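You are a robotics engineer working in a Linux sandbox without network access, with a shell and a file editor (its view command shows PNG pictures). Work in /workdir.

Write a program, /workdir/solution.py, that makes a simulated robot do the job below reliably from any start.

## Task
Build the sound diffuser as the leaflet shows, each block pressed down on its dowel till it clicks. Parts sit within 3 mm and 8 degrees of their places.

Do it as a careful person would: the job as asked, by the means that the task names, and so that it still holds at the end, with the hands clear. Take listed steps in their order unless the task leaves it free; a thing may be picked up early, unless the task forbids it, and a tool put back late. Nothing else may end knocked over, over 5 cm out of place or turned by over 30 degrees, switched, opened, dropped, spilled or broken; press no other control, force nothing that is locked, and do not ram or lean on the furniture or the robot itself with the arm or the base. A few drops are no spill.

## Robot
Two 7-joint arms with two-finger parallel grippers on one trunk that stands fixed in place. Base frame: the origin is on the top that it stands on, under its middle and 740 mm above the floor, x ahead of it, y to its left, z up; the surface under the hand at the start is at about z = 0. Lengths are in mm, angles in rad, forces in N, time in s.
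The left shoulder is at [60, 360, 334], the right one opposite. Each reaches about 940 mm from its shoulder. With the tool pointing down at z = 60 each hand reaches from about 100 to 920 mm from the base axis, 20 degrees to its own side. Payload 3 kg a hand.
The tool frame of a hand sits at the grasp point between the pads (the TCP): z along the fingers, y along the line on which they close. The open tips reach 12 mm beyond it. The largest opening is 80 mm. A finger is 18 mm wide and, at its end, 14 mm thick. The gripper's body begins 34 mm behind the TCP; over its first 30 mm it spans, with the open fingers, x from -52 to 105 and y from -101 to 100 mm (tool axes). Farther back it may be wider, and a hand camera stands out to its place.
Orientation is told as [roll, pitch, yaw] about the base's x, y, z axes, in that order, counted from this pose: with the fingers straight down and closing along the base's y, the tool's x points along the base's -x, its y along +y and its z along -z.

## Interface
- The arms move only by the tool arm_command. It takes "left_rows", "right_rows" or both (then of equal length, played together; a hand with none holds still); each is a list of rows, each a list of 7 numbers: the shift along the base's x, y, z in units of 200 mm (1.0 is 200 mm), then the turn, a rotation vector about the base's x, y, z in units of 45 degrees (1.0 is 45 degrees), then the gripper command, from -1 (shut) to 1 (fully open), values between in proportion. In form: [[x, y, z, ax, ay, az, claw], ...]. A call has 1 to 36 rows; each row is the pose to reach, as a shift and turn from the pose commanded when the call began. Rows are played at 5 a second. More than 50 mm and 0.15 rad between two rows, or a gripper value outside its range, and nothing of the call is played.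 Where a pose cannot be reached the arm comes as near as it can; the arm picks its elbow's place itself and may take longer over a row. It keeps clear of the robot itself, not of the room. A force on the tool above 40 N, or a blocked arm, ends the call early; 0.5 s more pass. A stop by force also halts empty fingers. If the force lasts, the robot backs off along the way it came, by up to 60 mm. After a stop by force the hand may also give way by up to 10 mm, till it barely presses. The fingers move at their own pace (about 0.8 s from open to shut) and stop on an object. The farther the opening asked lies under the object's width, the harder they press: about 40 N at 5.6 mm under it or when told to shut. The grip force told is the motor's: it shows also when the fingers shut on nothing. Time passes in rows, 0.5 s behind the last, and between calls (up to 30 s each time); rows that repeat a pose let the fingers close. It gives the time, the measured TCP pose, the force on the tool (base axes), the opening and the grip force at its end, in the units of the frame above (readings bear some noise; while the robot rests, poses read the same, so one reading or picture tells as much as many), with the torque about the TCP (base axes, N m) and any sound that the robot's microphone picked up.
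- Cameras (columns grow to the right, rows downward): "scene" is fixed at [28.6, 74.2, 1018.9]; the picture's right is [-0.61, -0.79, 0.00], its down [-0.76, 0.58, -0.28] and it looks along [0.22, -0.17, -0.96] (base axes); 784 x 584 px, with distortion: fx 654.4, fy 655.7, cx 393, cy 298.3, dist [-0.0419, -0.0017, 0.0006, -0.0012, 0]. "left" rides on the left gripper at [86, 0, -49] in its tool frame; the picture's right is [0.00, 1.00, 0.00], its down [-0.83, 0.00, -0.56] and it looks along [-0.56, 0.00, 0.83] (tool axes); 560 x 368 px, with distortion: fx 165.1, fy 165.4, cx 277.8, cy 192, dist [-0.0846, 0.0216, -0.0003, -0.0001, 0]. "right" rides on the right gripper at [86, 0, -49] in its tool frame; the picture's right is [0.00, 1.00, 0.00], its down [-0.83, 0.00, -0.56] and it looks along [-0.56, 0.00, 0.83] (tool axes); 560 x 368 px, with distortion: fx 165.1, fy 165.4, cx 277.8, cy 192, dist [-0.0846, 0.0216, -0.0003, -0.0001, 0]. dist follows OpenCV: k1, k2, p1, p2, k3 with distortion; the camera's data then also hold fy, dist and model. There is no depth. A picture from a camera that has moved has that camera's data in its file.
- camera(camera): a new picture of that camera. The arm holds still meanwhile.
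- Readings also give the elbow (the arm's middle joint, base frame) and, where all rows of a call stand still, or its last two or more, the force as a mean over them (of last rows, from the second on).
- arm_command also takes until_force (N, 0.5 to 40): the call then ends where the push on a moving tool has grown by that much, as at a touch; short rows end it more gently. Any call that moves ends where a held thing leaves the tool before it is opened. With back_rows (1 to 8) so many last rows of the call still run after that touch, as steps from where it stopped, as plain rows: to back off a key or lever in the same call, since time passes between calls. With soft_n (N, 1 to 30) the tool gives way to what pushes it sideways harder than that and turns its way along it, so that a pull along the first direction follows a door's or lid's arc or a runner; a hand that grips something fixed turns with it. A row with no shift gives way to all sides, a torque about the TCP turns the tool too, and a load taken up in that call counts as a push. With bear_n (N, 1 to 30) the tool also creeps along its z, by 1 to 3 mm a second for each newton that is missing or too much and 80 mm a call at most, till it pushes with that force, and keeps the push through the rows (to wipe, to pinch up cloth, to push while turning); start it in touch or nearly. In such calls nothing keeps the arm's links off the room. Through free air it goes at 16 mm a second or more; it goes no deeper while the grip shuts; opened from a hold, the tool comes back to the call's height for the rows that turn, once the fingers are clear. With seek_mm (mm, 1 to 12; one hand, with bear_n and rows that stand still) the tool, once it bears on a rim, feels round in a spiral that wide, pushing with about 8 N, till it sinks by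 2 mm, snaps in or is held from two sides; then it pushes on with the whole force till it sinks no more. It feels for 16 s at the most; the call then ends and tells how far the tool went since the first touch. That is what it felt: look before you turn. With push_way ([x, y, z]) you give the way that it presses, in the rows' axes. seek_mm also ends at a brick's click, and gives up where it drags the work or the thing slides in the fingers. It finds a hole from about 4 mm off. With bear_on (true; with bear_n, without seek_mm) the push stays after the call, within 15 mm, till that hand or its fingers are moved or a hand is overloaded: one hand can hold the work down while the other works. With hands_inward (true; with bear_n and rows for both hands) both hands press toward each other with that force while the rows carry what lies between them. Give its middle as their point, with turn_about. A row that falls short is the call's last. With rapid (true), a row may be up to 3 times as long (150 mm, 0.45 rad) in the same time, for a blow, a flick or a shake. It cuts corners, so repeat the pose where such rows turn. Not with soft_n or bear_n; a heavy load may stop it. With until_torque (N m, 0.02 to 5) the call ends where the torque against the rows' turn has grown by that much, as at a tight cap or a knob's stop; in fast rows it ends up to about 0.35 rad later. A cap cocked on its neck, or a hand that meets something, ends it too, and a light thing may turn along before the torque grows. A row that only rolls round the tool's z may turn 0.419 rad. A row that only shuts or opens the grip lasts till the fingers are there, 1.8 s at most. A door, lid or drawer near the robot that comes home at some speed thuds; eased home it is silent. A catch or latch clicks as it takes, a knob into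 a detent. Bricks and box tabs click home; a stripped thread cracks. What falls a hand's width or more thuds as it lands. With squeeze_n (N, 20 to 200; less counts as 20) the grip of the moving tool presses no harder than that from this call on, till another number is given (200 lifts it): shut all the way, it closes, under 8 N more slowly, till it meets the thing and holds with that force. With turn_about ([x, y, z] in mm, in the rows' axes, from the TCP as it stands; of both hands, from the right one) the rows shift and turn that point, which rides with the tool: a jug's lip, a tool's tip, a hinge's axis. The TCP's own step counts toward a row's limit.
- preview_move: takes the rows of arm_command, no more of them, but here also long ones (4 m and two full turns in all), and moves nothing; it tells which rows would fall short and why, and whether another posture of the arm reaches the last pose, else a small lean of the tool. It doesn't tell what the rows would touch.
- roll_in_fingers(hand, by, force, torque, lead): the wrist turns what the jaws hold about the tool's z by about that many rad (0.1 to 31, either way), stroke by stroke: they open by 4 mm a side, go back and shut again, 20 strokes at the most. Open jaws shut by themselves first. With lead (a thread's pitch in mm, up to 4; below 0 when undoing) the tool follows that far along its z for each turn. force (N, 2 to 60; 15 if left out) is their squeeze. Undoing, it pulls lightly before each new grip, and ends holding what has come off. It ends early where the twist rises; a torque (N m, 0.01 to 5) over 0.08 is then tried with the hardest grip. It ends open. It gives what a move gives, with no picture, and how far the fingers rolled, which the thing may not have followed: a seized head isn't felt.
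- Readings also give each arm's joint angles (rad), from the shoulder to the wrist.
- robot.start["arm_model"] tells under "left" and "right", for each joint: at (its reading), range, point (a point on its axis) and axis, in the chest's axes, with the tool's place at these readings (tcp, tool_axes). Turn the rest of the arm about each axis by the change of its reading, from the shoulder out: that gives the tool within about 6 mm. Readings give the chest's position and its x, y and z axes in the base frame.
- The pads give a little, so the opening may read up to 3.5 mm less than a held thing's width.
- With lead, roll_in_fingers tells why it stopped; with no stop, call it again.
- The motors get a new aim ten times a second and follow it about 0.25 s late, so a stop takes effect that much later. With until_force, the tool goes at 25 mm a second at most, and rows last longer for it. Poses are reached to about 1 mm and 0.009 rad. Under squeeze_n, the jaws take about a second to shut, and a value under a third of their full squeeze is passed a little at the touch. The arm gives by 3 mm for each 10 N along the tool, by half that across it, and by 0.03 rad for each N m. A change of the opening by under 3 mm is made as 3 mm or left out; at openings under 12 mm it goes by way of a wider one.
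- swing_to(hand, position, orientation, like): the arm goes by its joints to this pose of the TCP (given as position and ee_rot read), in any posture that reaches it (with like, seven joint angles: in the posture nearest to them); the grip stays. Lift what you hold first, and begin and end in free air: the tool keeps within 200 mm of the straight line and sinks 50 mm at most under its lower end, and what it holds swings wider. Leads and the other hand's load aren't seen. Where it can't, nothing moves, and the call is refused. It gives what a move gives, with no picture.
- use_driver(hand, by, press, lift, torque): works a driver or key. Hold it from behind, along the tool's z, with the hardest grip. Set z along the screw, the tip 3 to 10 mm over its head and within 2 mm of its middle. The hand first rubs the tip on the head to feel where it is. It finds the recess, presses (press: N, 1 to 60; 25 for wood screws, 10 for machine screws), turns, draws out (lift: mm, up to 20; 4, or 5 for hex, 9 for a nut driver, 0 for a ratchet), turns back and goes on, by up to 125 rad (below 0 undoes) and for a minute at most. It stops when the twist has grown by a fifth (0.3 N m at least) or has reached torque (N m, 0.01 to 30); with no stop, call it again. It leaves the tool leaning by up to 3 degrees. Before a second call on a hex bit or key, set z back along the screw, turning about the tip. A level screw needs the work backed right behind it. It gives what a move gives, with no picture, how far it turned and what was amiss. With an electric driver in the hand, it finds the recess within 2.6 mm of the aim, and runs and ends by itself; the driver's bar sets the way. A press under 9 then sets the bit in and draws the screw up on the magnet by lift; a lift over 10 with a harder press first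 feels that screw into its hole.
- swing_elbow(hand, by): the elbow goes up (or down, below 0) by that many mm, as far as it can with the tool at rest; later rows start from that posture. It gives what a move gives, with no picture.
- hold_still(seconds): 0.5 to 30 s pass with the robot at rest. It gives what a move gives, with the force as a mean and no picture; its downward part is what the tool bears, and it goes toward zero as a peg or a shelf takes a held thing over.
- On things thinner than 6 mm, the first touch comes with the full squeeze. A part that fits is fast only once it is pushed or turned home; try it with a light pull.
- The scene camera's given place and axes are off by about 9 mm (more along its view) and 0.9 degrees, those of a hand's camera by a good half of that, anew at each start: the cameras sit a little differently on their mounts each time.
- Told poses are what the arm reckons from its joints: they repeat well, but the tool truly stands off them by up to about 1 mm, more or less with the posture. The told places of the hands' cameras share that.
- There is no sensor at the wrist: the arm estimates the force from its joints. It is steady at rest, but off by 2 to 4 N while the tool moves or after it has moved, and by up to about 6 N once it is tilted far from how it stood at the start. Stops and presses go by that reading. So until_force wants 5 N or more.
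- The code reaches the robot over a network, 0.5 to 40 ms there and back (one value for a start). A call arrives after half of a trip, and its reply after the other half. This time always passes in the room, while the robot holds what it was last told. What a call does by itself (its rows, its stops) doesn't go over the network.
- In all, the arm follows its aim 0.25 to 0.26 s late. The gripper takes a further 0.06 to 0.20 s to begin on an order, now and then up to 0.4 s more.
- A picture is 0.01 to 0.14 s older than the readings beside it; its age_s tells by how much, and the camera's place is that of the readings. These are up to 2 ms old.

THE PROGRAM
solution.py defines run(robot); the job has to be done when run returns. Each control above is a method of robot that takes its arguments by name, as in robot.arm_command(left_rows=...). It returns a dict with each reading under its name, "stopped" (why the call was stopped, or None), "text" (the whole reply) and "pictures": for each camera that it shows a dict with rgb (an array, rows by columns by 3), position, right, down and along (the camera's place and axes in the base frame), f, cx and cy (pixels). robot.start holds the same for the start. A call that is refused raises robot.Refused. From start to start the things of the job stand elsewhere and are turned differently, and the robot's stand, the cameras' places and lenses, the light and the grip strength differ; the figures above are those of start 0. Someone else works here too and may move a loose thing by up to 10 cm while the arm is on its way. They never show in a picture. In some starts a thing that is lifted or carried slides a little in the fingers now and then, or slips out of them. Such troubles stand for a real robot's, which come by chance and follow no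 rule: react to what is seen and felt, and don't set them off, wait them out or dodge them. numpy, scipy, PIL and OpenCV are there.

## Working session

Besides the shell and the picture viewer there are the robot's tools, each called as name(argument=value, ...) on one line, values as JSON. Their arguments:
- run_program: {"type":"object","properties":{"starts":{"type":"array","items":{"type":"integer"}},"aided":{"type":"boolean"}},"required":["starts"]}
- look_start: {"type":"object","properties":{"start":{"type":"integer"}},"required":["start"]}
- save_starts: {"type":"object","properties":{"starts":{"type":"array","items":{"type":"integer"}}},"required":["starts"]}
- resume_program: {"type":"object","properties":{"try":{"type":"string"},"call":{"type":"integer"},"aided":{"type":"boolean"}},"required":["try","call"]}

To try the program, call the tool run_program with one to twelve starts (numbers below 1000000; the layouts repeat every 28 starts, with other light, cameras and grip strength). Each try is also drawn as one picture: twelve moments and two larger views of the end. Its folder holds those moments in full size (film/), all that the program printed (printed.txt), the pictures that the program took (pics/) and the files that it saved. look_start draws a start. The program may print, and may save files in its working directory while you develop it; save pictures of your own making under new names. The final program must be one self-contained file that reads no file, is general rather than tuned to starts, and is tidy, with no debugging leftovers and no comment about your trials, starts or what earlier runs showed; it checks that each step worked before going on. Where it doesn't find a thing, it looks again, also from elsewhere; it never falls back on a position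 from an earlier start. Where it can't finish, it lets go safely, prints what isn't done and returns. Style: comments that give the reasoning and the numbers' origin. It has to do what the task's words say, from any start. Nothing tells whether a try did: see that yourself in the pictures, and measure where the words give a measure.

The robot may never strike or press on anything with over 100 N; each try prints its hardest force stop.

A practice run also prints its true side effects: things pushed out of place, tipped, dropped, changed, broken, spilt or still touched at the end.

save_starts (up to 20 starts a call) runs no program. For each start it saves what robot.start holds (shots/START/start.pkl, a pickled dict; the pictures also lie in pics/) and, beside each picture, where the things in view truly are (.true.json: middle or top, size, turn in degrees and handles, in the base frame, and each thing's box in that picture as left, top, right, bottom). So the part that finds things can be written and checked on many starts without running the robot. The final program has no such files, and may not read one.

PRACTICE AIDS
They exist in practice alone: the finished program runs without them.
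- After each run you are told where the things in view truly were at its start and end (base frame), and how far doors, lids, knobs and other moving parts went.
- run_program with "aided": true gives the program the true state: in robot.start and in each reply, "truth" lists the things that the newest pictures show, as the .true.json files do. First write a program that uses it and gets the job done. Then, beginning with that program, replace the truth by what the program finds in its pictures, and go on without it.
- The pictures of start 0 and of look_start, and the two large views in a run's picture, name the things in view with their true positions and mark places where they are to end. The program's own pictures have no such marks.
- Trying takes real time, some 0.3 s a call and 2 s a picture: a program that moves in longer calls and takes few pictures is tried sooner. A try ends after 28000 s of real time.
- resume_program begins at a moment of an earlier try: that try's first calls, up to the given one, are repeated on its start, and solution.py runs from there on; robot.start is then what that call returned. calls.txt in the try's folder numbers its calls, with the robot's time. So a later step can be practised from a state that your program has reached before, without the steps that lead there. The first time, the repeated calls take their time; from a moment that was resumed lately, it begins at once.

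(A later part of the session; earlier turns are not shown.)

```bash
cd /workdir; cat src/b_vision.py
```

```text
# ---------------------------------------------------------------------------------------- pictures

def lookup(image, uv):
    """The image's values at any array of pixel places (OpenCV wants them in rows of limited length)."""
    flat = uv.reshape(-1, 2).astype(np.float32)
    rows = np.resize(flat, (len(flat) // 512 + 1, 512, 2))
    values = cv2.remap(image, rows, None, cv2.INTER_LINEAR, borderMode=cv2.BORDER_REPLICATE)
    return values.reshape((-1,) + image.shape[2:])[:len(flat)].reshape(uv.shape[:-1] + image.shape[2:])


@dataclass
class Calibration:
    """What a hand camera learns from the backboard: how it sits on its mount, and its colour cast."""
    mount: np.ndarray = field(default_factory=lambda: np.zeros(6))
    board_colour: np.ndarray = None


class View:
    """One picture of a hand camera."""

    def __init__(self, picture, calibration, hand):
        self.rgb = cv2.GaussianBlur(picture['rgb'].astype(np.float32), (0, 0), 0.6)
        self.told_eye = np.array(picture['position'], float)
        self.told_axes = np.array([picture['right'], picture['down'], picture['along']], float).T
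        self.focus = np.array([picture['f'], picture.get('fy', picture['f'])])
        self.middle = np.array([picture['cx'], picture['cy']])
        self.dist = np.array(picture.get('dist', [0] * 5), float)
        self.calibration, self.hand = calibration, hand
        # Edge strength with the edge's direction doubled, so that its sign doesn't matter. It counts
        # relative to the brightness and levels off at 8 % a pixel: edges in shadow weigh as much.
        gx, gy = (cv2.Sobel(self.rgb, -1, *order, scale=1 / 8) / (self.rgb.mean(2, keepdims=True) + 25)
                  for order in ((1, 0), (0, 1)))
        xx, yy, xy = (gx * gx).sum(2), (gy * gy).sum(2), (gx * gy).sum(2)
        self.edge_map = cv2.GaussianBlur(np.dstack([xx - yy, 2 * xy]) / (xx + yy + 0.08 ** 2)[..., None], (0, 0), 1.0)

    @property
    def eye(self):
        return self.told_eye + self.told_axes @ self.calibration.mount[:3]

    @property
    def axes(self):
        return self.told_axes @ cv2.Rodrigues(self.calibration.mount[3:])[0]

    def project(self, points):
        local = (points - self.eye) @ self.axes
        x, y = (np.clip(local[..., k] / np.maximum(local[..., 2], 1e-3), -9, 9) for k in (0, 1))
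        k1, k2, p1, p2, k3 = self.dist
        r2 = x * x + y * y
        gain = 1 + r2 * (k1 + r2 * (k2 + r2 * k3))
        bent = [x * gain + 2 * p1 * x * y + p2 * (r2 + 2 * x * x), y * gain + p1 * (r2 + 2 * y * y) + 2 * p2 * x * y]
        return np.stack(bent, -1) * self.focus + self.middle

    def rays(self, uv):
        xy = cv2.undistortPointsIter(((uv - self.middle) / self.focus)[:, None], np.eye(3), self.dist, None, None,
                                     (cv2.TERM_CRITERIA_COUNT, 30, 0))[:, 0]
        return unit(np.c_[xy, np.ones(len(xy))] @ self.axes.T)

    def sees(self, points, boxes=(), grow=-0.3):
        uv = self.project(points)
        seen = np.asarray(((uv > 3) & (uv < np.array(self.rgb.shape[1::-1]) - 4)).all(-1))
        inside, eye = points[seen], self.eye
        hidden = [box.hides(eye, inside, 2.0) for box in self.hand] + [box.hides(eye, inside, grow) for box in boxes]
        seen[seen.copy()] = ~np.any(hidden, 0)
        return seen

    def colour(self, points):
        return lookup(self.rgb, self.project(points))

    def steepness(self, points):
        """A weight for what the view tells about level faces: high where it looks straight down on them."""
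        return np.clip(unit(self.eye - points)[..., 2], 0, 1) ** 4

    def support(self, points, ways):
        """From -1 to 1: whether the picture has an edge at each point that runs the given way."""
        uv = self.project(points)
        u, v = np.moveaxis(unit(self.project(points + ways) - uv), -1, 0)
        edge = lookup(self.edge_map, uv)
        return edge[..., 0] * (v * v - u * u) - edge[..., 1] * 2 * u * v

    def trace(self, points, ways, reach):
        """The nearest clear edge within reach (pixels) across each expected one: normal, place, strength."""
        uv = self.project(points)
        along = unit(self.project(points + ways) - uv)
        across = along[:, ::-1] * [1, -1]
        steps = np.arange(-reach - 1, reach + 1.01, 0.5)
        line = uv[:, None] + across[:, None] * steps[:, None]
        profile = sum(lookup(self.rgb, line + k * along[:, None]) for k in (-1, 0, 1)) / 3
        slope = np.linalg.norm(profile[:, 2:] - profile[:, :-2], axis=-1)
        before, here, after = slope[:, :-2], slope[:, 1:-1], slope[:, 2:]
        contrast = here / (profile[:, 2:-2].mean(-1) + 25)
        strength = contrast ** 2 / (contrast ** 2 + 0.08 ** 2) * ((here >= before) & (here > after))
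        best = np.arange(len(uv)), (strength * np.exp(-(steps[2:-2] / reach) ** 2)).argmax(1)
        # A parabola through the three slopes gives the peak to a fraction of a pixel.
        peak = 0.5 * (after[best] - before[best]) / (2 * here[best] - before[best] - after[best] + 1e-6)
        return across, (uv * across).sum(1) + steps[2:-2][best[1]] + 0.5 * np.clip(peak, -0.5, 0.5), strength[best]


def fit(views, model, start, spread, reaches=(3, 2, 1.5)):
    """Fit a model's edges to the pictures; model(numbers) gives points, directions and what may hide them.

    The numbers are held to their start within the spread, so one that the pictures don't show stays put.
    Returns the numbers and the share of the visible edges that the pictures bear out.
    """
    start, spread = np.array(start, float), np.array(spread, float)
    x = np.zeros(len(start))
    for reach in reaches:
        points, ways, boxes = model(start + x * spread)
        shown = [view.sees(points, boxes) for view in views]
        traces = [view.trace(points[k], ways[k], reach) for view, k in zip(views, shown)]
        strength = np.concatenate([t[2] for t in traces])

        def misses(at):
            moved = model(start + at * spread)[0]
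            return np.concatenate([(v.project(moved[k]) * t[0]).sum(1) - t[1] for v, k, t in zip(views, shown, traces)])

        miss = misses(x)
        slopes = np.stack([(misses(x + nudge) - miss) / 1e-3 for nudge in 1e-3 * np.eye(len(x))], 1)
        step = np.zeros(len(x))
        for scale in reach * np.array([0.8, 0.5, 0.35, 0.25, 0.25]):    # stray edges count less and less
            weighted = slopes.T * strength / (1 + ((miss + slopes @ step) / scale) ** 2) ** 2
            step = np.linalg.solve(weighted @ slopes + np.eye(len(x)), -weighted @ miss - x)
        x += step
    agreement = strength * np.exp(-0.5 * (misses(x) / 0.6) ** 2)
    return start + x * spread, agreement.sum() / max(len(agreement), 20)


# ---------------------------------------------------------------------------------------- blocks

def likeness(view, points, kind):
    """From 0 to 1: whether the view shows that kind of wood at the points.

    Ratios between the channels, taken relative to the grey backboard, hardly change with light or shade.
    """
    tone = (view.colour(points) + 3) / view.calibration.board_colour
    red, yellow = np.log(tone[..., 0] / tone[..., 1]), np.log(tone[..., 1] / tone[..., 2])
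    if kind == 'pale':
        return ramp(red, 0.12, 0.18) * ramp(red, 0.44, 0.36) * ramp(yellow, 0.19, 0.26)
    if kind == 'honey':
        return ramp(red, 0.32, 0.4) * ramp(red, 0.9, 0.75) * ramp(yellow, 0.24, 0.34)
    if kind == 'red':
        return ramp(red, 0.32, 0.45) * ramp(yellow - 0.15 * red, 0.22, 0.12)
    light = tone[..., 1] - 0.25 * view.steepness(points)    # seen from straight above, the varnish mirrors the lamps
    return ramp(red, -0.05, 0.08) * ramp(red, 0.55, 0.35) * ramp(yellow, 0.4, 0.2) * ramp(light, 0.8, 0.6)


def wood(block, views, others):
    """The share of the block's uppermost face that shows its kind of wood."""
    lid = block.lid()
    skin = np.array(list(itertools.product(*[np.linspace(4 - h, h - 4, 5) if h else [0] for h in lid.half])))
    skin = lid.centre + skin @ lid.axes.T
    shades = np.concatenate([likeness(view, skin[view.sees(skin, others)], block.kind) for view in views])
    return shades.sum() / max(len(shades), 1)


def refine(block, views, others, spread, frame=np.eye(3), reaches=(3, 2, 1.5)):
    """The block fitted to the pictures; spread is how far it may shift along and turn about the frame's axes."""
    points, ways = Box([0, 0, 0], 2 * block.half, block.axes).edges()

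    def moved(numbers):
        return block.centre + frame @ numbers[:3], cv2.Rodrigues(frame @ numbers[3:])[0]

    def model(numbers):
        centre, spin = moved(numbers)
        return centre + points @ spin.T, ways @ spin.T, [Box(centre, 2 * block.half, spin @ block.axes), *others]

    numbers, agreement = fit(views, model, np.zeros(6), spread, reaches)
    centre, spin = moved(numbers)
    return Block(block.kind, centre, spin @ block.axes, agreement, block.sure)


def scan(block, views, others, shifts, spins):
    """The block moved by that one of the shifts and spins (rotation vectors) that suits the pictures best."""
    points, ways = block.edges(7)
    spins = Rotation.from_rotvec(spins).as_matrix()
    turned = spins.transpose(0, 2, 1)[:, None]
    total = np.zeros((len(spins), len(shifts)))
    for view in views:
        shown = view.sees(points, [block, *others])
        moved = block.centre + shifts[:, None] + (points[shown] - block.centre) @ turned
        total += view.support(moved, ways[shown] @ turned).sum(-1)
    spin, shift = np.unravel_index(total.argmax(), total.shape)
    return Block(block.kind, block.centre + shifts[shift], spins[spin] @ block.axes, sure=block.sure)


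RESTING = (5, 5, 2, 1e-3, 1e-3, 0.15)   # spread of a block that rests flat: it may shift and spin, not lean


def follow(block, view, others):
    """A resting block in a new picture: where it was, unless it fits clearly better a little way off."""
    shifts, spins = grid(-14, 15, -14, 15, 0, 2.0).reshape(-1, 3), np.outer(np.arange(-4, 5) * 0.08, [0, 0, 1])
    spread = (3, 3, 0.5, 1e-3, 1e-3, 0.1)
    stayed, moved = (refine(b, [view], others, spread) for b in (block, scan(block, [view], others, shifts, spins)))
    return moved if moved.score > stayed.score + 0.05 else stayed


def candidates(views, kind, known):
    """Blocks of one kind, upright or lying, best first: patches of its colour at the height of its top."""
    found = []
    for tilt, tall in ((0, HEIGHT[kind]), (np.pi / 2, SIDE)):
        plane = grid(*BENCH, tall + 2, 4.0)     # trays are 4 mm thick, so halfway between tray and bench
        weights = np.array([view.sees(plane) * view.steepness(plane) for view in views])
        votes = np.array([likeness(view, plane, kind) for view in views])
        # Only where the colour shows at all is it worth asking what the known blocks hide.
        likely = cv2.dilate(np.uint8((weights * votes).sum(0) > 0.2 * weights.sum(0) + 0.01), np.ones((7, 7))) > 0
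        for view, weight in zip(views, weights):
            weight[likely] *= view.sees(plane[likely], known)
        vote = cv2.GaussianBlur(np.float32((weights * votes).sum(0) / (weights.sum(0) + 0.05)), (0, 0), 2.0)
        peaks = np.argwhere((vote == cv2.dilate(vote, np.ones((7, 7)))) & (vote > 0.4))
        shifts, yaws = grid(-12, 13, -12, 13, 0, 3.0).reshape(-1, 1, 3), np.arange(0, np.pi / 2 + tilt, 0.13)
        points, ways = Block(kind, [0, 0, -tall / 2], turn(0, 0, tilt)).lid().edges(7)
        turned = turn(yaws).transpose(0, 2, 1)[:, None]
        for i, j in sorted(peaks, key=lambda peak: -vote[tuple(peak)])[:30]:
            best = [views[k] for k in np.argsort(-weights[:, i, j])[:4] if weights[k, i, j] > 0.05]
            if not best or any(box.distance(plane[i, j] - [0, 0, 10]) == 0 for box in known):
                continue
            support = sum(view.support(plane[i, j] + shifts + points @ turned, ways @ turned) for view in best).mean(-1)
            yaw, shift = np.unravel_index(support.argmax(), support.shape)
            if support.max() > 0.12 * len(best):
                centre = plane[i, j] + shifts[shift, 0] - [0, 0, tall / 2]
                block = refine(Block(kind, centre, turn(yaws[yaw], 0, tilt)), best, known, RESTING)
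                block.score *= wood(block, best, known)
                found.append(block)
    return sorted(found, key=lambda block: -block.score)


RING = np.array([[np.cos(angle), np.sin(angle), 0] for angle in np.arange(8) * np.pi / 4])


def find_hole(block, views, others):
    """Weigh the block's two ends, a dark middle against a plain face, and turn its axes to suit."""
    for view, end in itertools.product(views, (1, -1)):
        middle = block.centre + end * block.half[2] * block.axes[:, 2]
        points = middle + np.vstack([1.5 * RING, 10 * RING]) @ block.axes.T    # within and around the 8 mm hole
        facing, distance = end * block.axes[:, 2] @ unit(view.eye - middle), np.linalg.norm(view.eye - middle)
        shaded = end * block.axes[2, 2] > 0.5 and distance < 230    # so near, the camera's shadow looks like a hole
        if facing > 0.25 and not shaded and view.sees(points, others).all():
            light = view.colour(points).sum(1) + 15
            contrast = 1 - light[:8].mean() / np.median(light[8:])
            pixels = facing * (view.focus[0] * 4 / distance) ** 2
            block.sure -= end * min(1, pixels / 5) * np.clip((contrast - 0.1) / 0.06, -1, 2)
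    if block.sure < 0:
        block.axes, block.sure = block.axes * [1, -1, -1], -block.sure


def flat_spots(views, blocks, fixed, corners):
    """Places to put a block down: no edge shows around them, and they lie amid things that stand on the bench."""
    plane = grid(*BENCH, 2, 4.0)
    weights = [view.sees(plane, blocks + fixed, 4.0) * view.steepness(plane) for view in views]
    edges = sum(weight * np.linalg.norm(lookup(view.edge_map, view.project(plane)), axis=-1)
                for view, weight in zip(views, weights))
    # Under a block it is flat, as the block stands there; and the edge of its shadow doesn't count.
    under = np.any([np.zeros(edges.shape)] + [block.distance(plane) < 13 for block in blocks if block.bottom < 7], 0)
    flat = under | (sum(weights) > 0.1) & (edges < 0.18 * sum(weights))
    flat &= ((plane[..., :2] > corners.min(0) - 35) & (plane[..., :2] < corners.max(0) + 35)).all(-1)
    room = 4 * cv2.distanceTransform(np.uint8(flat), cv2.DIST_L2, 5)
    return plane[::3, ::3][room[::3, ::3] > 31]     # half a block's diagonal is 27 mm


# ---------------------------------------------------------------------------------------- backboard

class Board:
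    def __init__(self, place):
        self.place = np.array(place, float)     # x, y, yaw
        self.design = []                        # the kind of block for each cell, None where it stays empty
        self.seated = set()

    def carried(self, box, place=None):
        x, y, yaw = self.place if place is None else place
        return box.carried([x, y, 0], turn(yaw))

    def block(self, cell, place=None):
        kind = self.design[cell]
        return self.carried(Block(kind, CELLS[cell] + [0, 0, BOARD_TOP + HEIGHT[kind] / 2], np.eye(3)), place)

    def blocks(self, place=None):
        return [self.block(cell, place) for cell in self.seated]

    def slab(self, top=BOARD_TOP):
        return self.carried(Box([0, 0, top / 2], [*BOARD_SIZE, top]))

    def open_cells(self, kind):
        return [cell for cell, wanted in enumerate(self.design) if wanted == kind and cell not in self.seated]

    def rims(self, cell):
        """For each height of the blocks beside the cell, tallest first: that height and the way away from them."""
        ways = {}
        for other in self.seated:
            away = turn(self.place[2]) @ (CELLS[cell] - CELLS[other]) / PITCH
            if np.linalg.norm(away) < 1.5:
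                height = HEIGHT[self.design[other]]
                ways[height] = ways.get(height, 0) + away[:2] * (np.linalg.norm(away) < 1.1)    # corners don't count
        return sorted(ways.items(), reverse=True)

    def model(self, others):
        """The board's edges for fit: its outline, the label, the dowels' tops and the seated blocks."""
        dowels = CELLS[[cell for cell in range(len(CELLS)) if not self.design or self.design[cell]]]
        edges = [Box([0, 0, BOARD_TOP], [*BOARD_SIZE, 0]).edges(7),
                 Box([-85.5, 0, BOARD_TOP + 0.3], [15.5, 102, 0]).edges(5),
                 *[(dowel + [0, 0, z] + radius * RING, np.roll(RING, -2, 0))
                   for dowel in dowels for radius, z in DOWEL_RIMS],
                 *[block.lid().edges(6) for block in self.blocks([0, 0, 0])]]
        points, ways = (np.vstack(part) for part in zip(*edges))

        def at(numbers):
            x, y, yaw, lift, roll, tilt = np.r_[numbers, 0, 0, 0][:6]
            axes = turn(yaw, roll, tilt)
            moved = (points - [0, 0, DOWEL_TOP]) @ axes.T + [x, y, DOWEL_TOP + lift]
            return moved, ways @ axes.T, [block.carried([0, 0, lift], np.eye(3)) for block in self.blocks(numbers[:3])] + others
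        return at

    def follow(self, views, others, reach):
        """Measure the board's place anew, within reach of the last one; it is loose and slides when pushed."""
        model = self.model(others)
        points, ways, boxes = model(self.place)
        middle = np.array([*self.place[:2], 0])
        shown = [view.sees(points, boxes) for view in views]
        shifts = grid(-reach, reach + 1, -reach, reach + 1, 0, 2.0).reshape(-1, 1, 3)
        best, start = -np.inf, self.place
        for spin in np.arange(-reach // 3, reach // 3 + 1) * 0.015:
            support = sum(view.support(middle + shifts + (points[k][::3] - middle) @ turn(spin).T,
                                       ways[k][::3] @ turn(spin).T).sum(-1) for view, k in zip(views, shown))
            if support.max() > best:
                best, start = support.max(), self.place + [*shifts[support.argmax(), 0, :2], spin]
        # The board lies flat, but the arm's own errors make it seem to stand a little higher or to lean.
        numbers, agreement = max((fit(views, model, [*guess, 0, 0, 0], (2, 2, 0.02, 0.7, 0.003, 0.003))
                                  for guess in (self.place, start)), key=lambda result: result[1])
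        if agreement > 0.25:
            self.place = numbers[:3]
        return agreement > 0.25


def find_dowels(view):
    """The board's place from one view, by the grid of warm dots on its grey face; also how many dots agree."""
    step, rim = 2.0, 52
    plane = grid(*BENCH, DOWEL_TOP - 2, step)
    colour = view.colour(plane) + 8
    warm = cv2.GaussianBlur(np.log(colour[..., 0] / colour[..., 2]), (0, 0), 1.0)
    around = cv2.dilate(warm, cv2.circle(np.zeros((15, 15), np.uint8), (7, 7), 7, 1))
    dots = np.float32(ramp(warm - around, 0, 0.12) * view.sees(plane))
    dots = np.pad(cv2.GaussianBlur(cv2.dilate(dots, np.ones((3, 3))), (0, 0), 1.0), rim)
    best = (0, None)
    for yaw in np.radians(np.arange(-90, 90, 2)):
        offsets = np.round((CELLS @ turn(yaw).T)[:, :2] / step).astype(int) + rim
        count = sum(dots[i:i + plane.shape[0], j:j + plane.shape[1]] for i, j in offsets)
        if count.max() > best[0]:
            best = count.max(), np.r_[plane[np.unravel_index(count.argmax(), count.shape)][:2], yaw]
    return best


def calibrate(views, place):
    """Fit the camera's mount and the board's place together, from views that see the board from all sides."""
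    calibration = views[0].calibration
    calibration.mount = np.zeros(6)
    # First guess: a camera that sits off its told place sees the board off by as much, whichever way it faces.
    sightings = [(view, found) for view in views for count, found in [find_dowels(view)]
                 if count > 10 and np.linalg.norm(found[:2] - place[:2]) < 30]
    if len(sightings) < 3:
        return None
    slopes = np.vstack([np.c_[np.eye(2), -view.told_axes[:2]] for view, _ in sightings])
    seen = np.concatenate([found[:2] for _, found in sightings])
    x, y, *shift = np.linalg.solve(slopes.T @ slopes + np.diag([0, 0, 0.02, 0.02, 0.02]), slopes.T @ seen)
    outline = Board(place).model([])

    def model(numbers):
        calibration.mount = numbers[3:]
        return outline(numbers[:3])

    def best(guesses, reaches):
        spread = [5, 5, 0.03, 7, 7, 7, 0.01, 0.01, 0.01]
        return max((fit(views, model, guess, spread, reaches) for guess in guesses), key=lambda fitted: fitted[1])

    numbers = np.r_[x, y, place[2], shift, 0, 0, 0]
    for _ in range(2):
        # The dowels look the same from both ends; the label and the rim beside it tell the ends apart.
        other_end = numbers + np.r_[2 * CELLS.mean(0)[0] * turn(numbers[2])[:2, 0], np.pi, np.zeros(6)]
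        numbers, _ = best([numbers, other_end], (4, 3, 2, 1.5))
        # A camera that is turned looks much like one that is shifted, and a fit can stick between the two. So it
        # starts again from several turns, each with the shift that makes up for it at a distance of 270 mm.
        turns = grid(-0.01, 0.011, -0.01, 0.011, 0, 0.01).reshape(-1, 3) - numbers[6:]
        numbers, agreement = best([numbers + np.r_[0, 0, 0, np.cross([0, 0, 270], by), by]
                                   for by in [np.zeros(3), *turns]], (2, 2, 1.5, 1.5))
    numbers[2] = wrap(numbers[2])
    calibration.mount = numbers[3:]
    bare = (CELLS[[0, 1, 2, 3, 5, 6, 7, 8, 10, 11, 12, 13]] + [-PITCH / 2, -PITCH / 2, BOARD_TOP]) @ turn(numbers[2]).T
    calibration.board_colour = np.median(views[0].colour(bare + [*numbers[:2], 0]), 0)
    return numbers[:3] if agreement > 0.4 else None


# ---------------------------------------------------------------------------------------- leaflet

# The printed plan's colours relative to the paper: log(red / green), log(green / blue), log(green).
INKS = {'pale': (0.14, 0.33, -0.5), 'honey': (0.48, 0.61, -0.9), 'red': (0.75, 0.01, -1.5),
        'dark': (0.06, 0.01, -1.5), None: (-0.1, -0.04, -0.9)}


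def triangulate(views):
    """Points in space from the features that two views share; most of them are the leaflet's print."""
    sift, marks, points = cv2.SIFT_create(contrastThreshold=0.02), [], [np.zeros((0, 3))]
    for view in views:
        keys, looks = sift.detectAndCompute(np.uint8(255 * np.sqrt(view.rgb.mean(2) / 255)), None)
        if len(keys) > 1:
            marks.append((view.eye, view.rays(np.array([key.pt for key in keys])), looks))
    for (eye, rays, looks), (eye2, rays2, looks2) in itertools.combinations(marks, 2):
        matches = [a for a, b in cv2.BFMatcher().knnMatch(looks, looks2, k=2) if a.distance < 0.8 * b.distance]
        a, b = rays[[m.queryIdx for m in matches]], rays2[[m.trainIdx for m in matches]]
        normal = np.cross(a, b)
        size = np.linalg.norm(normal, axis=1) + 1e-9
        length = (np.cross(eye2 - eye, b) * normal).sum(1) / size ** 2
        meet = (np.abs(normal @ (eye2 - eye)) / size < 2) & (size > 0.15) & (length > 0)
        points.append(eye + a[meet] * length[meet, None])
    return np.vstack(points)


def find_sheet(views):
    """The steep plane with the most features on it: a point at its foot, and its axes (right, up, front)."""
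    points = triangulate(views)
    points = points[(points[:, 2] > 20) & (points[:, 2] < 400) & (points[:, 0] > 200) & (points[:, 0] < 900)]
    if len(points) < 30:
        return None
    trios = points[np.random.default_rng(0).integers(len(points), size=(800, 3))]
    normals = unit(np.cross(trios[:, 1] - trios[:, 0], trios[:, 2] - trios[:, 0]))
    near = (np.abs(((points - trios[:, :1]) * normals[:, None]).sum(-1)) < 3) & (np.abs(normals[:, :1]) > 0.5)
    on = points[near[near.sum(1).argmax()]]
    if len(on) < 25:
        return None
    front = np.linalg.svd(on - on.mean(0), full_matrices=False)[2][2]
    front *= -np.sign(front[0])
    right = unit(np.cross([0, 0, 1], front))
    up = np.cross(front, right)
    return on.mean(0) - up * on.mean(0)[2] / up[2], np.array([right, up, front]).T


def read_leaflet(views):
    """The plan in the leaflet's panel "from above" as a list of kinds, and the sheet as a box; or None."""
    sheet = find_sheet(views)
    if sheet is None:
        return None
    foot, axes = sheet
    flat = grid(-300, 0, -420, 420, 0, 1.0)     # an A3 sheet, wherever on it the features were
    points = foot + flat[..., 1:2] * axes[:, 0] - flat[..., :1] * axes[:, 1]
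    # Each view counts by the square of the pixels that it has for a square millimetre of the sheet.
    weights = [view.sees(points) * ((view.eye - foot) @ axes[:, 2] / np.linalg.norm(points - view.eye, axis=-1) ** 3) ** 2
               for view in views]
    image = sum(w[..., None] * view.colour(points) for view, w in zip(views, weights)) / (sum(weights)[..., None] + 1e-20)
    image = np.float32(np.log(image + 3))
    mean = cv2.blur(image, (13, 13))
    rough = np.sqrt(np.maximum(cv2.blur(image * image, (13, 13)) - mean * mean, 0).sum(2))
    neighbours = [(a, b) for a, b in itertools.combinations(range(len(CELLS)), 2)
                  if np.linalg.norm(CELLS[a] - CELLS[b]) < PITCH + 1]
    best = (0,)
    for pitch in np.arange(18, 24, 0.5):    # the panel is where even squares differ from their neighbours
        height, width = image.shape[0] - int(3 * pitch) - 1, image.shape[1] - int(4 * pitch) - 1
        cuts = [np.s_[round(row * pitch):, round(column * pitch):] for row in range(4) for column in range(5)]
        inks, roughs = ([layer[cut][:height:2, :width:2] for cut in cuts] for layer in (mean, rough))
        score = np.mean([np.minimum(np.linalg.norm(inks[a] - inks[b], axis=2), 0.5) / (roughs[a] + roughs[b] + 0.1)
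                         for a, b in neighbours], 0)
        i, j = np.unravel_index(score.argmax(), score.shape)
        if score[i, j] > best[0]:
            best = score[i, j], 2 * i, 2 * j, pitch, np.array([ink[i, j] for ink in inks])
    _, i, j, pitch, colours = best
    colours -= np.percentile(mean[max(i - 40, 0):i + 100, max(j - 40, 0):j + 120], 90, axis=(0, 1))
    tones = np.c_[colours[:, 0] - colours[:, 1], colours[:, 1] - colours[:, 2], colours[:, 1]]
    misses = np.linalg.norm((tones[:, None] - np.array(list(INKS.values()))) * [1, 1, 0.15], axis=-1)
    if misses.min(1).max() > 0.2:
        return None
    # The panel's middle is printed 125 mm right of the sheet's middle.
    centre = foot + (j + 2 * pitch - 420 - 125) * axes[:, 0] + 150 * axes[:, 1] - 10 * axes[:, 2]
    return [list(INKS)[k] for k in misses.argmin(1)], Box(centre, [440, 310, 30], axes)
```

```bash
cd /workdir; cat src/c_arm.py src/d_plan.py
```

```text
# ---------------------------------------------------------------------------------------- arms

class Arm:
    """One arm: its moves in terms of poses, its camera, and what it can reach."""

    def __init__(self, robot, name):
        self.robot, self.name, self.side = robot, name, 1 if name == 'left' else -1
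        self.reply, self.calibration = robot.start, Calibration()
        model = robot.start['arm_model'][name]
        chest, chest_axes = np.array(robot.start['chest position']), np.array(robot.start['chest axes']).T
        self.model_angles, self.limits = np.array(model['at']), np.array(model['range']).T
        self.pivots = np.array(model['point']) @ chest_axes.T + chest
        self.hinges = unit(np.array(model['axis']) @ chest_axes.T)
        self.tcp, self.tool = chest_axes @ model['tcp'] + chest, chest_axes @ np.array(model['tool_axes']).T
        self.shoulder = self.pivots[0]
        self.pose = np.zeros(6)     # the pose last commanded
        self.pose = self.measured()
        self.opening = 80.0         # the opening last commanded; 0 while the fingers hold a block
        self.clicked = False        # whether a click was heard since this was last reset
        self.facing = None          # while the arm is parked, the bearing of the work that it is parked for

    def read(self, key):
        return np.array(self.reply[f'{self.name}_{key}'], float)

    def measured(self):
        angles = Rotation.from_euler('xyz', self.read('ee_rot')).as_euler('ZXY')
        return np.r_[self.read('position'), self.pose[3:] + wrap(angles - self.pose[3:])]

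    def rows(self, poses):
        turns = Rotation.from_matrix(tool_axes(poses) @ tool_axes(self.pose).T).as_rotvec()
        # Beyond half a turn the shortest rotation vector jumps to the other side; keep it with the yaw instead.
        past = (turns[:, 2] * (poses[:, 3] - self.pose[3]) < 0) & (np.abs(poses[:, 3] - self.pose[3]) > 2)
        turns[past] -= 2 * np.pi * unit(turns[past])
        rows = np.c_[(poses[:, :3] - self.pose[:3]) / 200, turns / (np.pi / 4), np.full(len(poses), self.opening / 40 - 1)]
        return {f'{self.name}_rows': rows.tolist()}

    def play(self, poses, **options):
        """One call of arm_command; returns whether it ran to its end."""
        self.reply = self.robot.arm_command(**self.rows(poses), **options)
        self.clicked |= any(line.startswith('heard') and 'snap' in line for line in self.reply['text'].splitlines())
        stopped, at = self.reply['stopped'], self.measured()
        if not stopped and 'out of reach' not in self.reply['text'] and 'bear_n' not in options:
            self.pose = poses[-1]
            return True
        if stopped and "row's line" in stopped:     # the robot's aim stays on the path, level with the tool
            path = spaced([self.pose, *poses], 0.1, 0.002)
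            at = path[np.linalg.norm((path - at) * [1, 1, 1, 100, 100, 100], axis=1).argmin()]
        self.pose = at
        return False

    def move(self, *waypoints, step=40.0, **options):
        """Go through the waypoints; each is repeated once, since the arm lags a row behind and would cut corners."""
        path = [self.pose] + [pose for pose in waypoints for _ in range(2)]
        poses = spaced(path[:-1], step, 0.13)
        return all(self.play(poses[first:first + 36], **options) for first in range(0, len(poses), 36))

    def travel(self, *waypoints):
        """A move through free air, which nothing should stop."""
        if not self.move(*waypoints):
            raise Trouble(f'the {self.name} hand stopped on its way ({self.reply["stopped"] or "out of reach"})')

    def rise(self, height):
        """Straight up to that height of the TCP; going up from anywhere is safe, as nothing overhangs."""
        if height > self.pose[2]:
            self.travel(self.pose + UP * (height - self.pose[2]))

    def set_opening(self, opening):
        self.opening = opening
        self.play(self.pose[None])

    def swing(self, angles):
        """Go by the joints to about these angles."""
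        tcp, axes, _, _ = self.chain(angles[None])
        orientation = Rotation.from_matrix(axes[0] @ DOWN).as_euler('xyz')
        self.reply = self.robot.swing_to(hand=self.name, position=tcp[0].tolist(), orientation=orientation.tolist(),
                                         like=angles.tolist())
        self.pose = self.unwound(self.measured())
        if self.reply['stopped']:
            raise Trouble(f'the {self.name} arm stopped in its swing ({self.reply["stopped"]})')

    def can_follow(self, waypoints):
        """The robot's own word on a path, asked for in coarse rows so that it fits into one call."""
        poses = spaced([self.pose, *waypoints], 200, 0.8)[:36]
        return self.robot.preview_move(**self.rows(poses))['text'].startswith('every row is in reach')

    def look(self):
        picture = self.robot.camera(camera=self.name)['pictures'][self.name]
        pose = self.measured()
        hand = [part.carried(pose[:3], tool_axes(pose)) for part in gripper(self.read('gripper_width'))]
        return View(picture, self.calibration, hand)

    def chain(self, angles):
        """The tool's places and axes, and the joints' pivots and hinges, for an array of joint angles."""
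        axes, origin, pivots, hinges = np.eye(3)[None], np.zeros((len(angles), 3)), [], []
        for pivot, hinge, change in zip(self.pivots, self.hinges, (angles - self.model_angles).T[..., None, None]):
            pivots.append(axes @ pivot + origin)
            hinges.append(np.broadcast_to(axes @ hinge, origin.shape))
            cross = np.cross(np.eye(3), hinge)
            axes = axes @ (np.eye(3) + np.sin(change) * cross + (1 - np.cos(change)) * cross @ cross)
            origin = pivots[-1] - axes @ pivot
        return axes @ self.tcp + origin, axes @ self.tool, np.stack(pivots, 1), np.stack(hinges, 1)

    def bearing(self, poses):
        return np.arctan2(poses[..., 1] - self.shoulder[1], poses[..., 0] - self.shoulder[0])

    def twist(self, poses):
        """How far the last joint is from the middle of its range, roughly, at these poses."""
        return poses[..., 3] - self.bearing(poses) - self.side * self.limits[:, 6].mean()

    def unwound(self, poses):
        """The same poses with the yaw counted the way that the last joint can turn."""
        poses = np.array(poses, float)
        poses[..., 3] += wrap(self.twist(poses)) - self.twist(poses)
        return poses

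    def solve(self, poses):
        """Which poses the arm reaches in its usual posture (elbow up, third joint at rest), and how."""
        wanted, bearing = tool_axes(poses), self.bearing(poses)
        angles = np.stack(np.broadcast_arrays(-self.side * bearing, 0.3, 0, 2.2, 0, 0.7,
                                              self.side * (poses[:, 3] - bearing)), 1)
        for _ in range(20):     # damped least squares, with 300 mm weighing as much as one radian
            tcp, axes, pivots, hinges = self.chain(angles)
            miss = np.c_[(poses[:, :3] - tcp) / 300, Rotation.from_matrix(wanted @ axes.transpose(0, 2, 1)).as_rotvec()]
            slopes = np.concatenate([np.cross(hinges, tcp[:, None] - pivots) / 300, hinges], 2)
            slopes[:, 2] = 0
            step = slopes @ np.linalg.solve(slopes.transpose(0, 2, 1) @ slopes + 2e-3 * np.eye(6), miss[..., None])
            step = step[..., 0] / np.maximum(1, np.abs(step).max(1) / 0.4)
            angles = np.clip(angles + step, self.limits[0] + 0.04, self.limits[1] - 0.04)
        return np.linalg.norm(miss, axis=1) < 4e-3, angles, pivots[:, 4]


# ---------------------------------------------------------------------------------------- planning

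# The hand may tilt further with the camera going up (+) than with the camera going down (-). The pairs that
# are a quarter turn apart, such as 55 and -35 degrees, stand a lying block up.
TILTS = np.radians([0, 15, -15, 30, -30, -35, -40, 45, 50, 55, 60])
STEEPEST_PRESS = np.radians(20)     # with more tilt the hand's body would dip among the blocks on the board
MARGIN = 4.0                        # least gap between the hand and anything else; places are known to 1 mm
# The foot and the pole of the scene camera's stand, which is bolted down between the arms.
STAND = [Box([0, 0, 50], [110, 100, 100]), Box([-10, 0, 300], [150, 100, 400])]


@dataclass(eq=False)
class Grip:
    arm: Arm
    block: Block
    pose: np.ndarray
    width: float        # of the block between the fingers
    opening: float      # of the fingers on their way down
    put_tilt: float     # the tilt at which the block is level again, to be put down
    upright: bool       # whether it then has its hole at the bottom
    cost: float
    blockers: list      # loose blocks that stand in the hand's way

    @property
    def hold(self):
        return self.block.held_at(self.pose)

    @property
    def rank(self):
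        """How many more grips it takes after this one till the block can go on its dowel."""
        return 2 if not self.upright else int(abs(self.put_tilt) > STEEPEST_PRESS)

    def poses_over(self, centres, yaws):
        """The tool's poses that hold the block level with its middle at the centres."""
        poses = np.c_[centres, yaws, np.zeros(len(yaws)), np.full(len(yaws), self.put_tilt)]
        poses[:, :3] -= tool_axes(poses) @ self.hold.centre
        return self.arm.unwound(poses)


@dataclass(eq=False)
class Move:
    grip: Grip
    pose: np.ndarray        # of the tool where it lets go
    cell: int = None        # None if the block goes to a free spot
    way_in: list = None     # the waypoints from above the hand's present place to above the block
    way_on: list = None     # and from there to above its goal


def pose_for(hold, block, near):
    """The tool's pose at which the block in its fingers is just where the given block is."""
    axes = block.axes @ hold.axes.T
    angles = Rotation.from_matrix(axes @ DOWN).as_euler('ZXY')
    return np.r_[block.centre - axes @ hold.centre, near[3:] + wrap(angles - near[3:])]


def raised(pose, parts):
    """The pose lifted, if need be, till the lowest of the parts is at the ceiling."""
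    return pose + UP * max(0, CEILING - placed(parts, pose[None]).bottom.min())


class Bench:
    """What is known of the things on the bench, and the moves that are possible among them."""

    def __init__(self, arms):
        self.arms = arms
        self.board = None
        self.leaflet = []       # the sheet as a box, once it is found
        self.blocks = []        # the loose ones
        self.spots = np.zeros((0, 3))
        self.failed = []        # (arm, pose) at which a hand was refused or met something

    def fixed(self):
        # The board counts up to the middle of its dowels: the fingers' tips pass between their rounded tops.
        board = [self.board.slab(26), *self.board.blocks()] if self.board else []
        return STAND + self.leaflet + board

    def others(self, block):
        return [other for other in self.blocks if other is not block]

    def gaps(self, hands, boxes):
        """The least gap between each hand and each box (hands by boxes)."""
        return np.array([box.gaps(hands).min(1) for box in boxes]).reshape(len(boxes), len(hands.centre)).T

    def within_reach(self, arm, poses):
        """Which poses the arm can take. The robot keeps 40 mm from its own columns, which are 60 mm in radius."""
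        good, _, wrists = arm.solve(poses)
        hands = placed(gripper(56) + FITTINGS[:-1], poses)
        wrists = np.stack([wrists] + [poses[:, :3] - back * tool_axes(poses)[..., 2] for back in (130, 200, 250)], 1)
        for owner in self.arms:
            good &= np.linalg.norm((wrists - owner.shoulder)[..., :2], axis=-1).min(1) > 168
            for z in range(0, 400, 30):
                good &= hands.distance(np.r_[owner.shoulder[:2], z]).min(1) > 103
        for failed_arm, pose in self.failed:
            good &= (failed_arm is not arm) | (np.abs(poses - pose) > [12, 12, 12, 0.1, 0.1, 0.07]).any(1)
        return good

    def open_above(self, arm, poses):
        """Which poses the arm can take, and rise from: the TCP goes up to about 60 mm over the ceiling."""
        high = poses + UP * (CEILING + 60 - poses[:, 2:3])
        return self.within_reach(arm, np.vstack([poses, (poses + high) / 2, high])).reshape(3, -1).all(0)

    def grips(self, block, others, tilts=TILTS):
        """Every way to take the block by two of its sides that only loose blocks could hinder."""
        up = np.abs(block.axes[2]).argmax()
        top = block.axes[:, up] * np.sign(block.axes[2, up])
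        grips = []
        for across, sign in itertools.product({0, 1, 2} - {up}, (1, -1)):
            width, closing = 2 * block.half[across], sign * block.axes[:, across]
            if width > 55:
                continue
            ahead = np.cross(closing, top)
            yaw, roll = np.arctan2(-closing[0], closing[1]), np.arcsin(closing[2])
            lean = np.arctan2(*(top @ turn(yaw, roll))[[0, 2]])
            flip = np.arctan2(-block.axes[:, 2] @ ahead, block.axes[:, 2] @ top)
            length, ways = block.half[3 - up - across], []
            for tilt in tilts:
                # Stand it up if the hand can turn so far; else keep it lying, or lay it down if it is upside down.
                turns = [flip] * (across != 2) + ([0.0] if up != 2 else [np.pi / 2, -np.pi / 2])
                by = next((by for by in turns if TILTS.min() - 0.01 < tilt + by < TILTS.max() + 0.01), None)
                if by is None:
                    continue
                # The pads go 9 mm under the top, or 3 mm where the tips need the room. Along the block they go
                # in the middle or near an end, and for turning it over near the end that will be on top.
                over = abs(by) > 0.1
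                shifts = -np.sign(by) * (length - np.array([10, 4])) if over else (0, length - 10, 10 - length)
                dip = placed(gripper(width) + FITTINGS, np.array([[0, 0, PADS * np.cos(tilt + by), 0, 0, tilt + by]])).bottom.min()
                for shift, depth in itertools.product(shifts, (9, 3)):
                    tcp = block.centre + top * (block.half[up] - depth) + ahead * shift + PADS * turn(yaw, roll, tilt + lean)[:, 2]
                    put_low = dip + (length + abs(shift) if over else 2 * block.half[up] - depth)
                    cost = abs(tilt) * 4 + 1.5 * (depth < 9) + abs(shift) / 6
                    ways.append(([*tcp, yaw, roll, tilt + lean], tilt + by, across != 2 and by == flip, put_low, cost))
            if ways:
                grips += self.clear_grips(block, others, width, *map(np.array, zip(*ways)))
        return sorted(grips, key=lambda grip: grip.cost)

    def clear_grips(self, block, others, width, poses, put_tilts, upright, put_low, costs):
        reach = {arm: self.open_above(arm, arm.unwound(poses)) for arm in self.arms}
        grips = []
        for slack in (16, 8):   # the opening beyond the block's width: ample, or narrow where room is short
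            hands = placed(gripper(width + slack) + FITTINGS, poses)
            fixed, loose = self.gaps(hands, self.fixed()).min(1), self.gaps(hands, others)
            low = np.minimum(hands.bottom.min(1), put_low + min(block.bottom, 4))
            clear = (fixed > MARGIN) & (low > min(block.bottom, 4) + MARGIN) & (block.gaps(hands)[:, 4:].min(1) > MARGIN)
            for arm in self.arms:
                for k in np.flatnonzero(clear & reach[arm]):
                    pose = arm.unwound(poses[k])
                    gap = min([fixed[k], *loose[k][loose[k] > MARGIN]])
                    # Tight gaps cost, and so do parts below 16 mm, which might meet the rim of a tray.
                    cost = (costs[k] + 1.5 * (slack < 16) + max(0, 12 - gap) / 2 + max(0, 16 - low[k]) / 2
                            + abs(arm.twist(pose)) / 2 + np.linalg.norm(pose[:2] - arm.shoulder[:2]) / 300)
                    blockers = [other for other, apart in zip(others, loose[k]) if apart <= MARGIN]
                    grips.append(Grip(arm, block, pose, width, width + slack, put_tilts[k], upright[k], cost, blockers))
        return grips

    def room(self, grip, poses, slack):
        """The hand's least gap where it lets go at these poses; negative where the arm doesn't reach."""
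        hands = placed(gripper(grip.width + slack) + FITTINGS, poses)
        gaps = np.minimum(self.gaps(hands, self.fixed() + self.others(grip.block)).min(1), hands.bottom.min(1))
        clear = gaps > MARGIN
        if clear.any():
            gaps[clear] = np.where(self.open_above(grip.arm, poses[clear]), gaps[clear], -1)
        return gaps

    def onto_board(self, grip):
        """The moves that take the gripped block onto one of its dowels, best first."""
        cells = np.repeat(self.board.open_cells(grip.block.kind), 4)
        yaws = self.board.place[2] + np.arange(len(cells)) * np.pi / 2
        poses = grip.poses_over(np.array([self.board.block(cell).centre for cell in cells]), yaws)
        gaps = self.room(grip, poses, 4)
        costs = (np.abs(poses[:, 3] - grip.pose[3]) + np.abs(grip.arm.twist(poses))) / 2 + np.maximum(0, 7 - gaps)
        costs += np.linalg.norm(poses[:, :2] - grip.pose[:2], axis=1) / 200
        return [Move(grip, poses[k], int(cells[k])) for k in np.argsort(costs) if gaps[k] > MARGIN][:3]

    def onto_spots(self, grip, keep_clear=None):
        """Moves to a free spot from which the block can be taken better; keep_clear is another grip's hand."""
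        others = self.others(grip.block)
        level = grip.hold.carried(np.zeros(3), tool_axes(np.r_[0, 0, 0, 0, 0, grip.put_tilt]))
        radius = np.linalg.norm(np.abs(level.axes[:2]) @ level.half)
        spots = self.spots * [1, 1, 0] + [0, 0, level.centre[2] - level.bottom]
        free = np.min([box.distance(spots * [1, 1, 0]) for box in self.fixed() + others], 0) - radius
        if keep_clear is not None:
            free = np.minimum(free, keep_clear.distance(spots[:, None, None] * [1, 1, 0] + [0, 0, level.top - level.bottom]).min((1, 2)) - radius)
        # Room around a spot counts up to 50 mm, and a tall block wants more towards the board. Near is better, too.
        to_board = self.board.slab().distance(spots * [1, 1, 0])
        order = np.argsort(to_board / 15 - np.minimum(np.minimum(free, to_board - (level.top - level.bottom)), 50))
        tried, moves = [], []
        for spot in spots[order[free[order] > 10]]:
            if len(tried) == 20 or len(moves) > 3:
                break
            if any(np.linalg.norm(spot - earlier) < 40 for earlier in tried):
                continue
            tried.append(spot)
            poses = grip.poses_over(np.tile(spot, (12, 1)), np.arange(12) * np.pi / 6)
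            gaps = self.room(grip, poses, 16)
            costs = np.abs(grip.arm.twist(poses)) + np.abs(poses[:, 3] - grip.pose[3]) / 2 + np.maximum(0, 15 - gaps) / 2
            # An upright block should then be free for an upright hand, a lying one for a hand that stands it up.
            tilts, count = (TILTS[:1], 2) if grip.upright else (TILTS[np.abs(TILTS) > 0.5], 8)
            for k in [k for k in np.argsort(costs) if gaps[k] > MARGIN][:count]:
                there = grip.hold.carried(poses[k, :3], tool_axes(poses[k]))
                onward = [after.cost for after in self.grips(there, others, tilts) if after.upright and not after.blockers]
                if onward:
                    moves.append((len(tried) + costs[k] / 2 + onward[0], Move(grip, poses[k])))
        return [move for _, move in sorted(moves, key=lambda entry: entry[0])][:3]

    def moves(self, blocks, keep_clear=None, depth=2):
        """The moves that bring one of the blocks nearer to the board (or out of a hand's way), best first."""
        grips = [grip for block in blocks for grip in self.grips(block, self.others(block))]
        # A block that needs a second grip anyway goes first, while the board beside it is still low.
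        easy = {grip.block for grip in grips if grip.rank == 0}
        free = sorted((grip for grip in grips if not grip.blockers),    # and changing arms takes time
                      key=lambda g: (g.block in easy, g.rank, g.cost + 2 * (g.arm.facing is not None)))
        searched = []
        for grip in free:
            direct = self.onto_board(grip) if grip.rank == 0 and keep_clear is None else []
            yield from direct
            sort = grip.arm, grip.block, grip.put_tilt, grip.upright
            if searched.count(sort) < 2 and (grip.rank > 0 or keep_clear is not None):
                searched.append(sort)
                yield from self.onto_spots(grip, keep_clear)
        for grip in [grip for grip in free if grip.rank == 0 and grip.put_tilt and keep_clear is None][:4]:
            yield from self.onto_spots(grip)
        cleared = []
        for grip in sorted((grip for grip in grips if grip.blockers and depth), key=lambda g: (len(g.blockers) + g.rank, g.cost)):
            if grip.blockers not in cleared and len(cleared) < 4:
                cleared.append(grip.blockers)
                hand = placed(gripper(grip.opening) + FITTINGS, grip.pose[None])
                yield from self.moves(grip.blockers, hand, depth - 1)

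    def route(self, arm, start, goal, parts):
        """Waypoints from above the start to above the goal, or None: straight, or in a bow ahead of the robot."""
        first, last = raised(start, parts), raised(goal, parts)
        for leave, enter in ((0, 0), (0, 270), (270, 0), (270, 270), (0, 370), (370, 0), (370, 270), (270, 370), (370, 370)):
            bow = [np.r_[x, pose[1:]] for x, pose in ((leave, first), (enter, last)) if x > max(pose[0], 0)]
            if len(bow) < (leave > 0) + (enter > 0):
                continue
            poses = spaced([first, *bow, last], 25, 0.15)
            if (self.gaps(placed(parts, poses), self.fixed() + self.blocks).min() > MARGIN
                    and self.within_reach(arm, poses[2:]).all()):    # where the hand stands, it can stand
                return [first, *bow, last]
        return None
```

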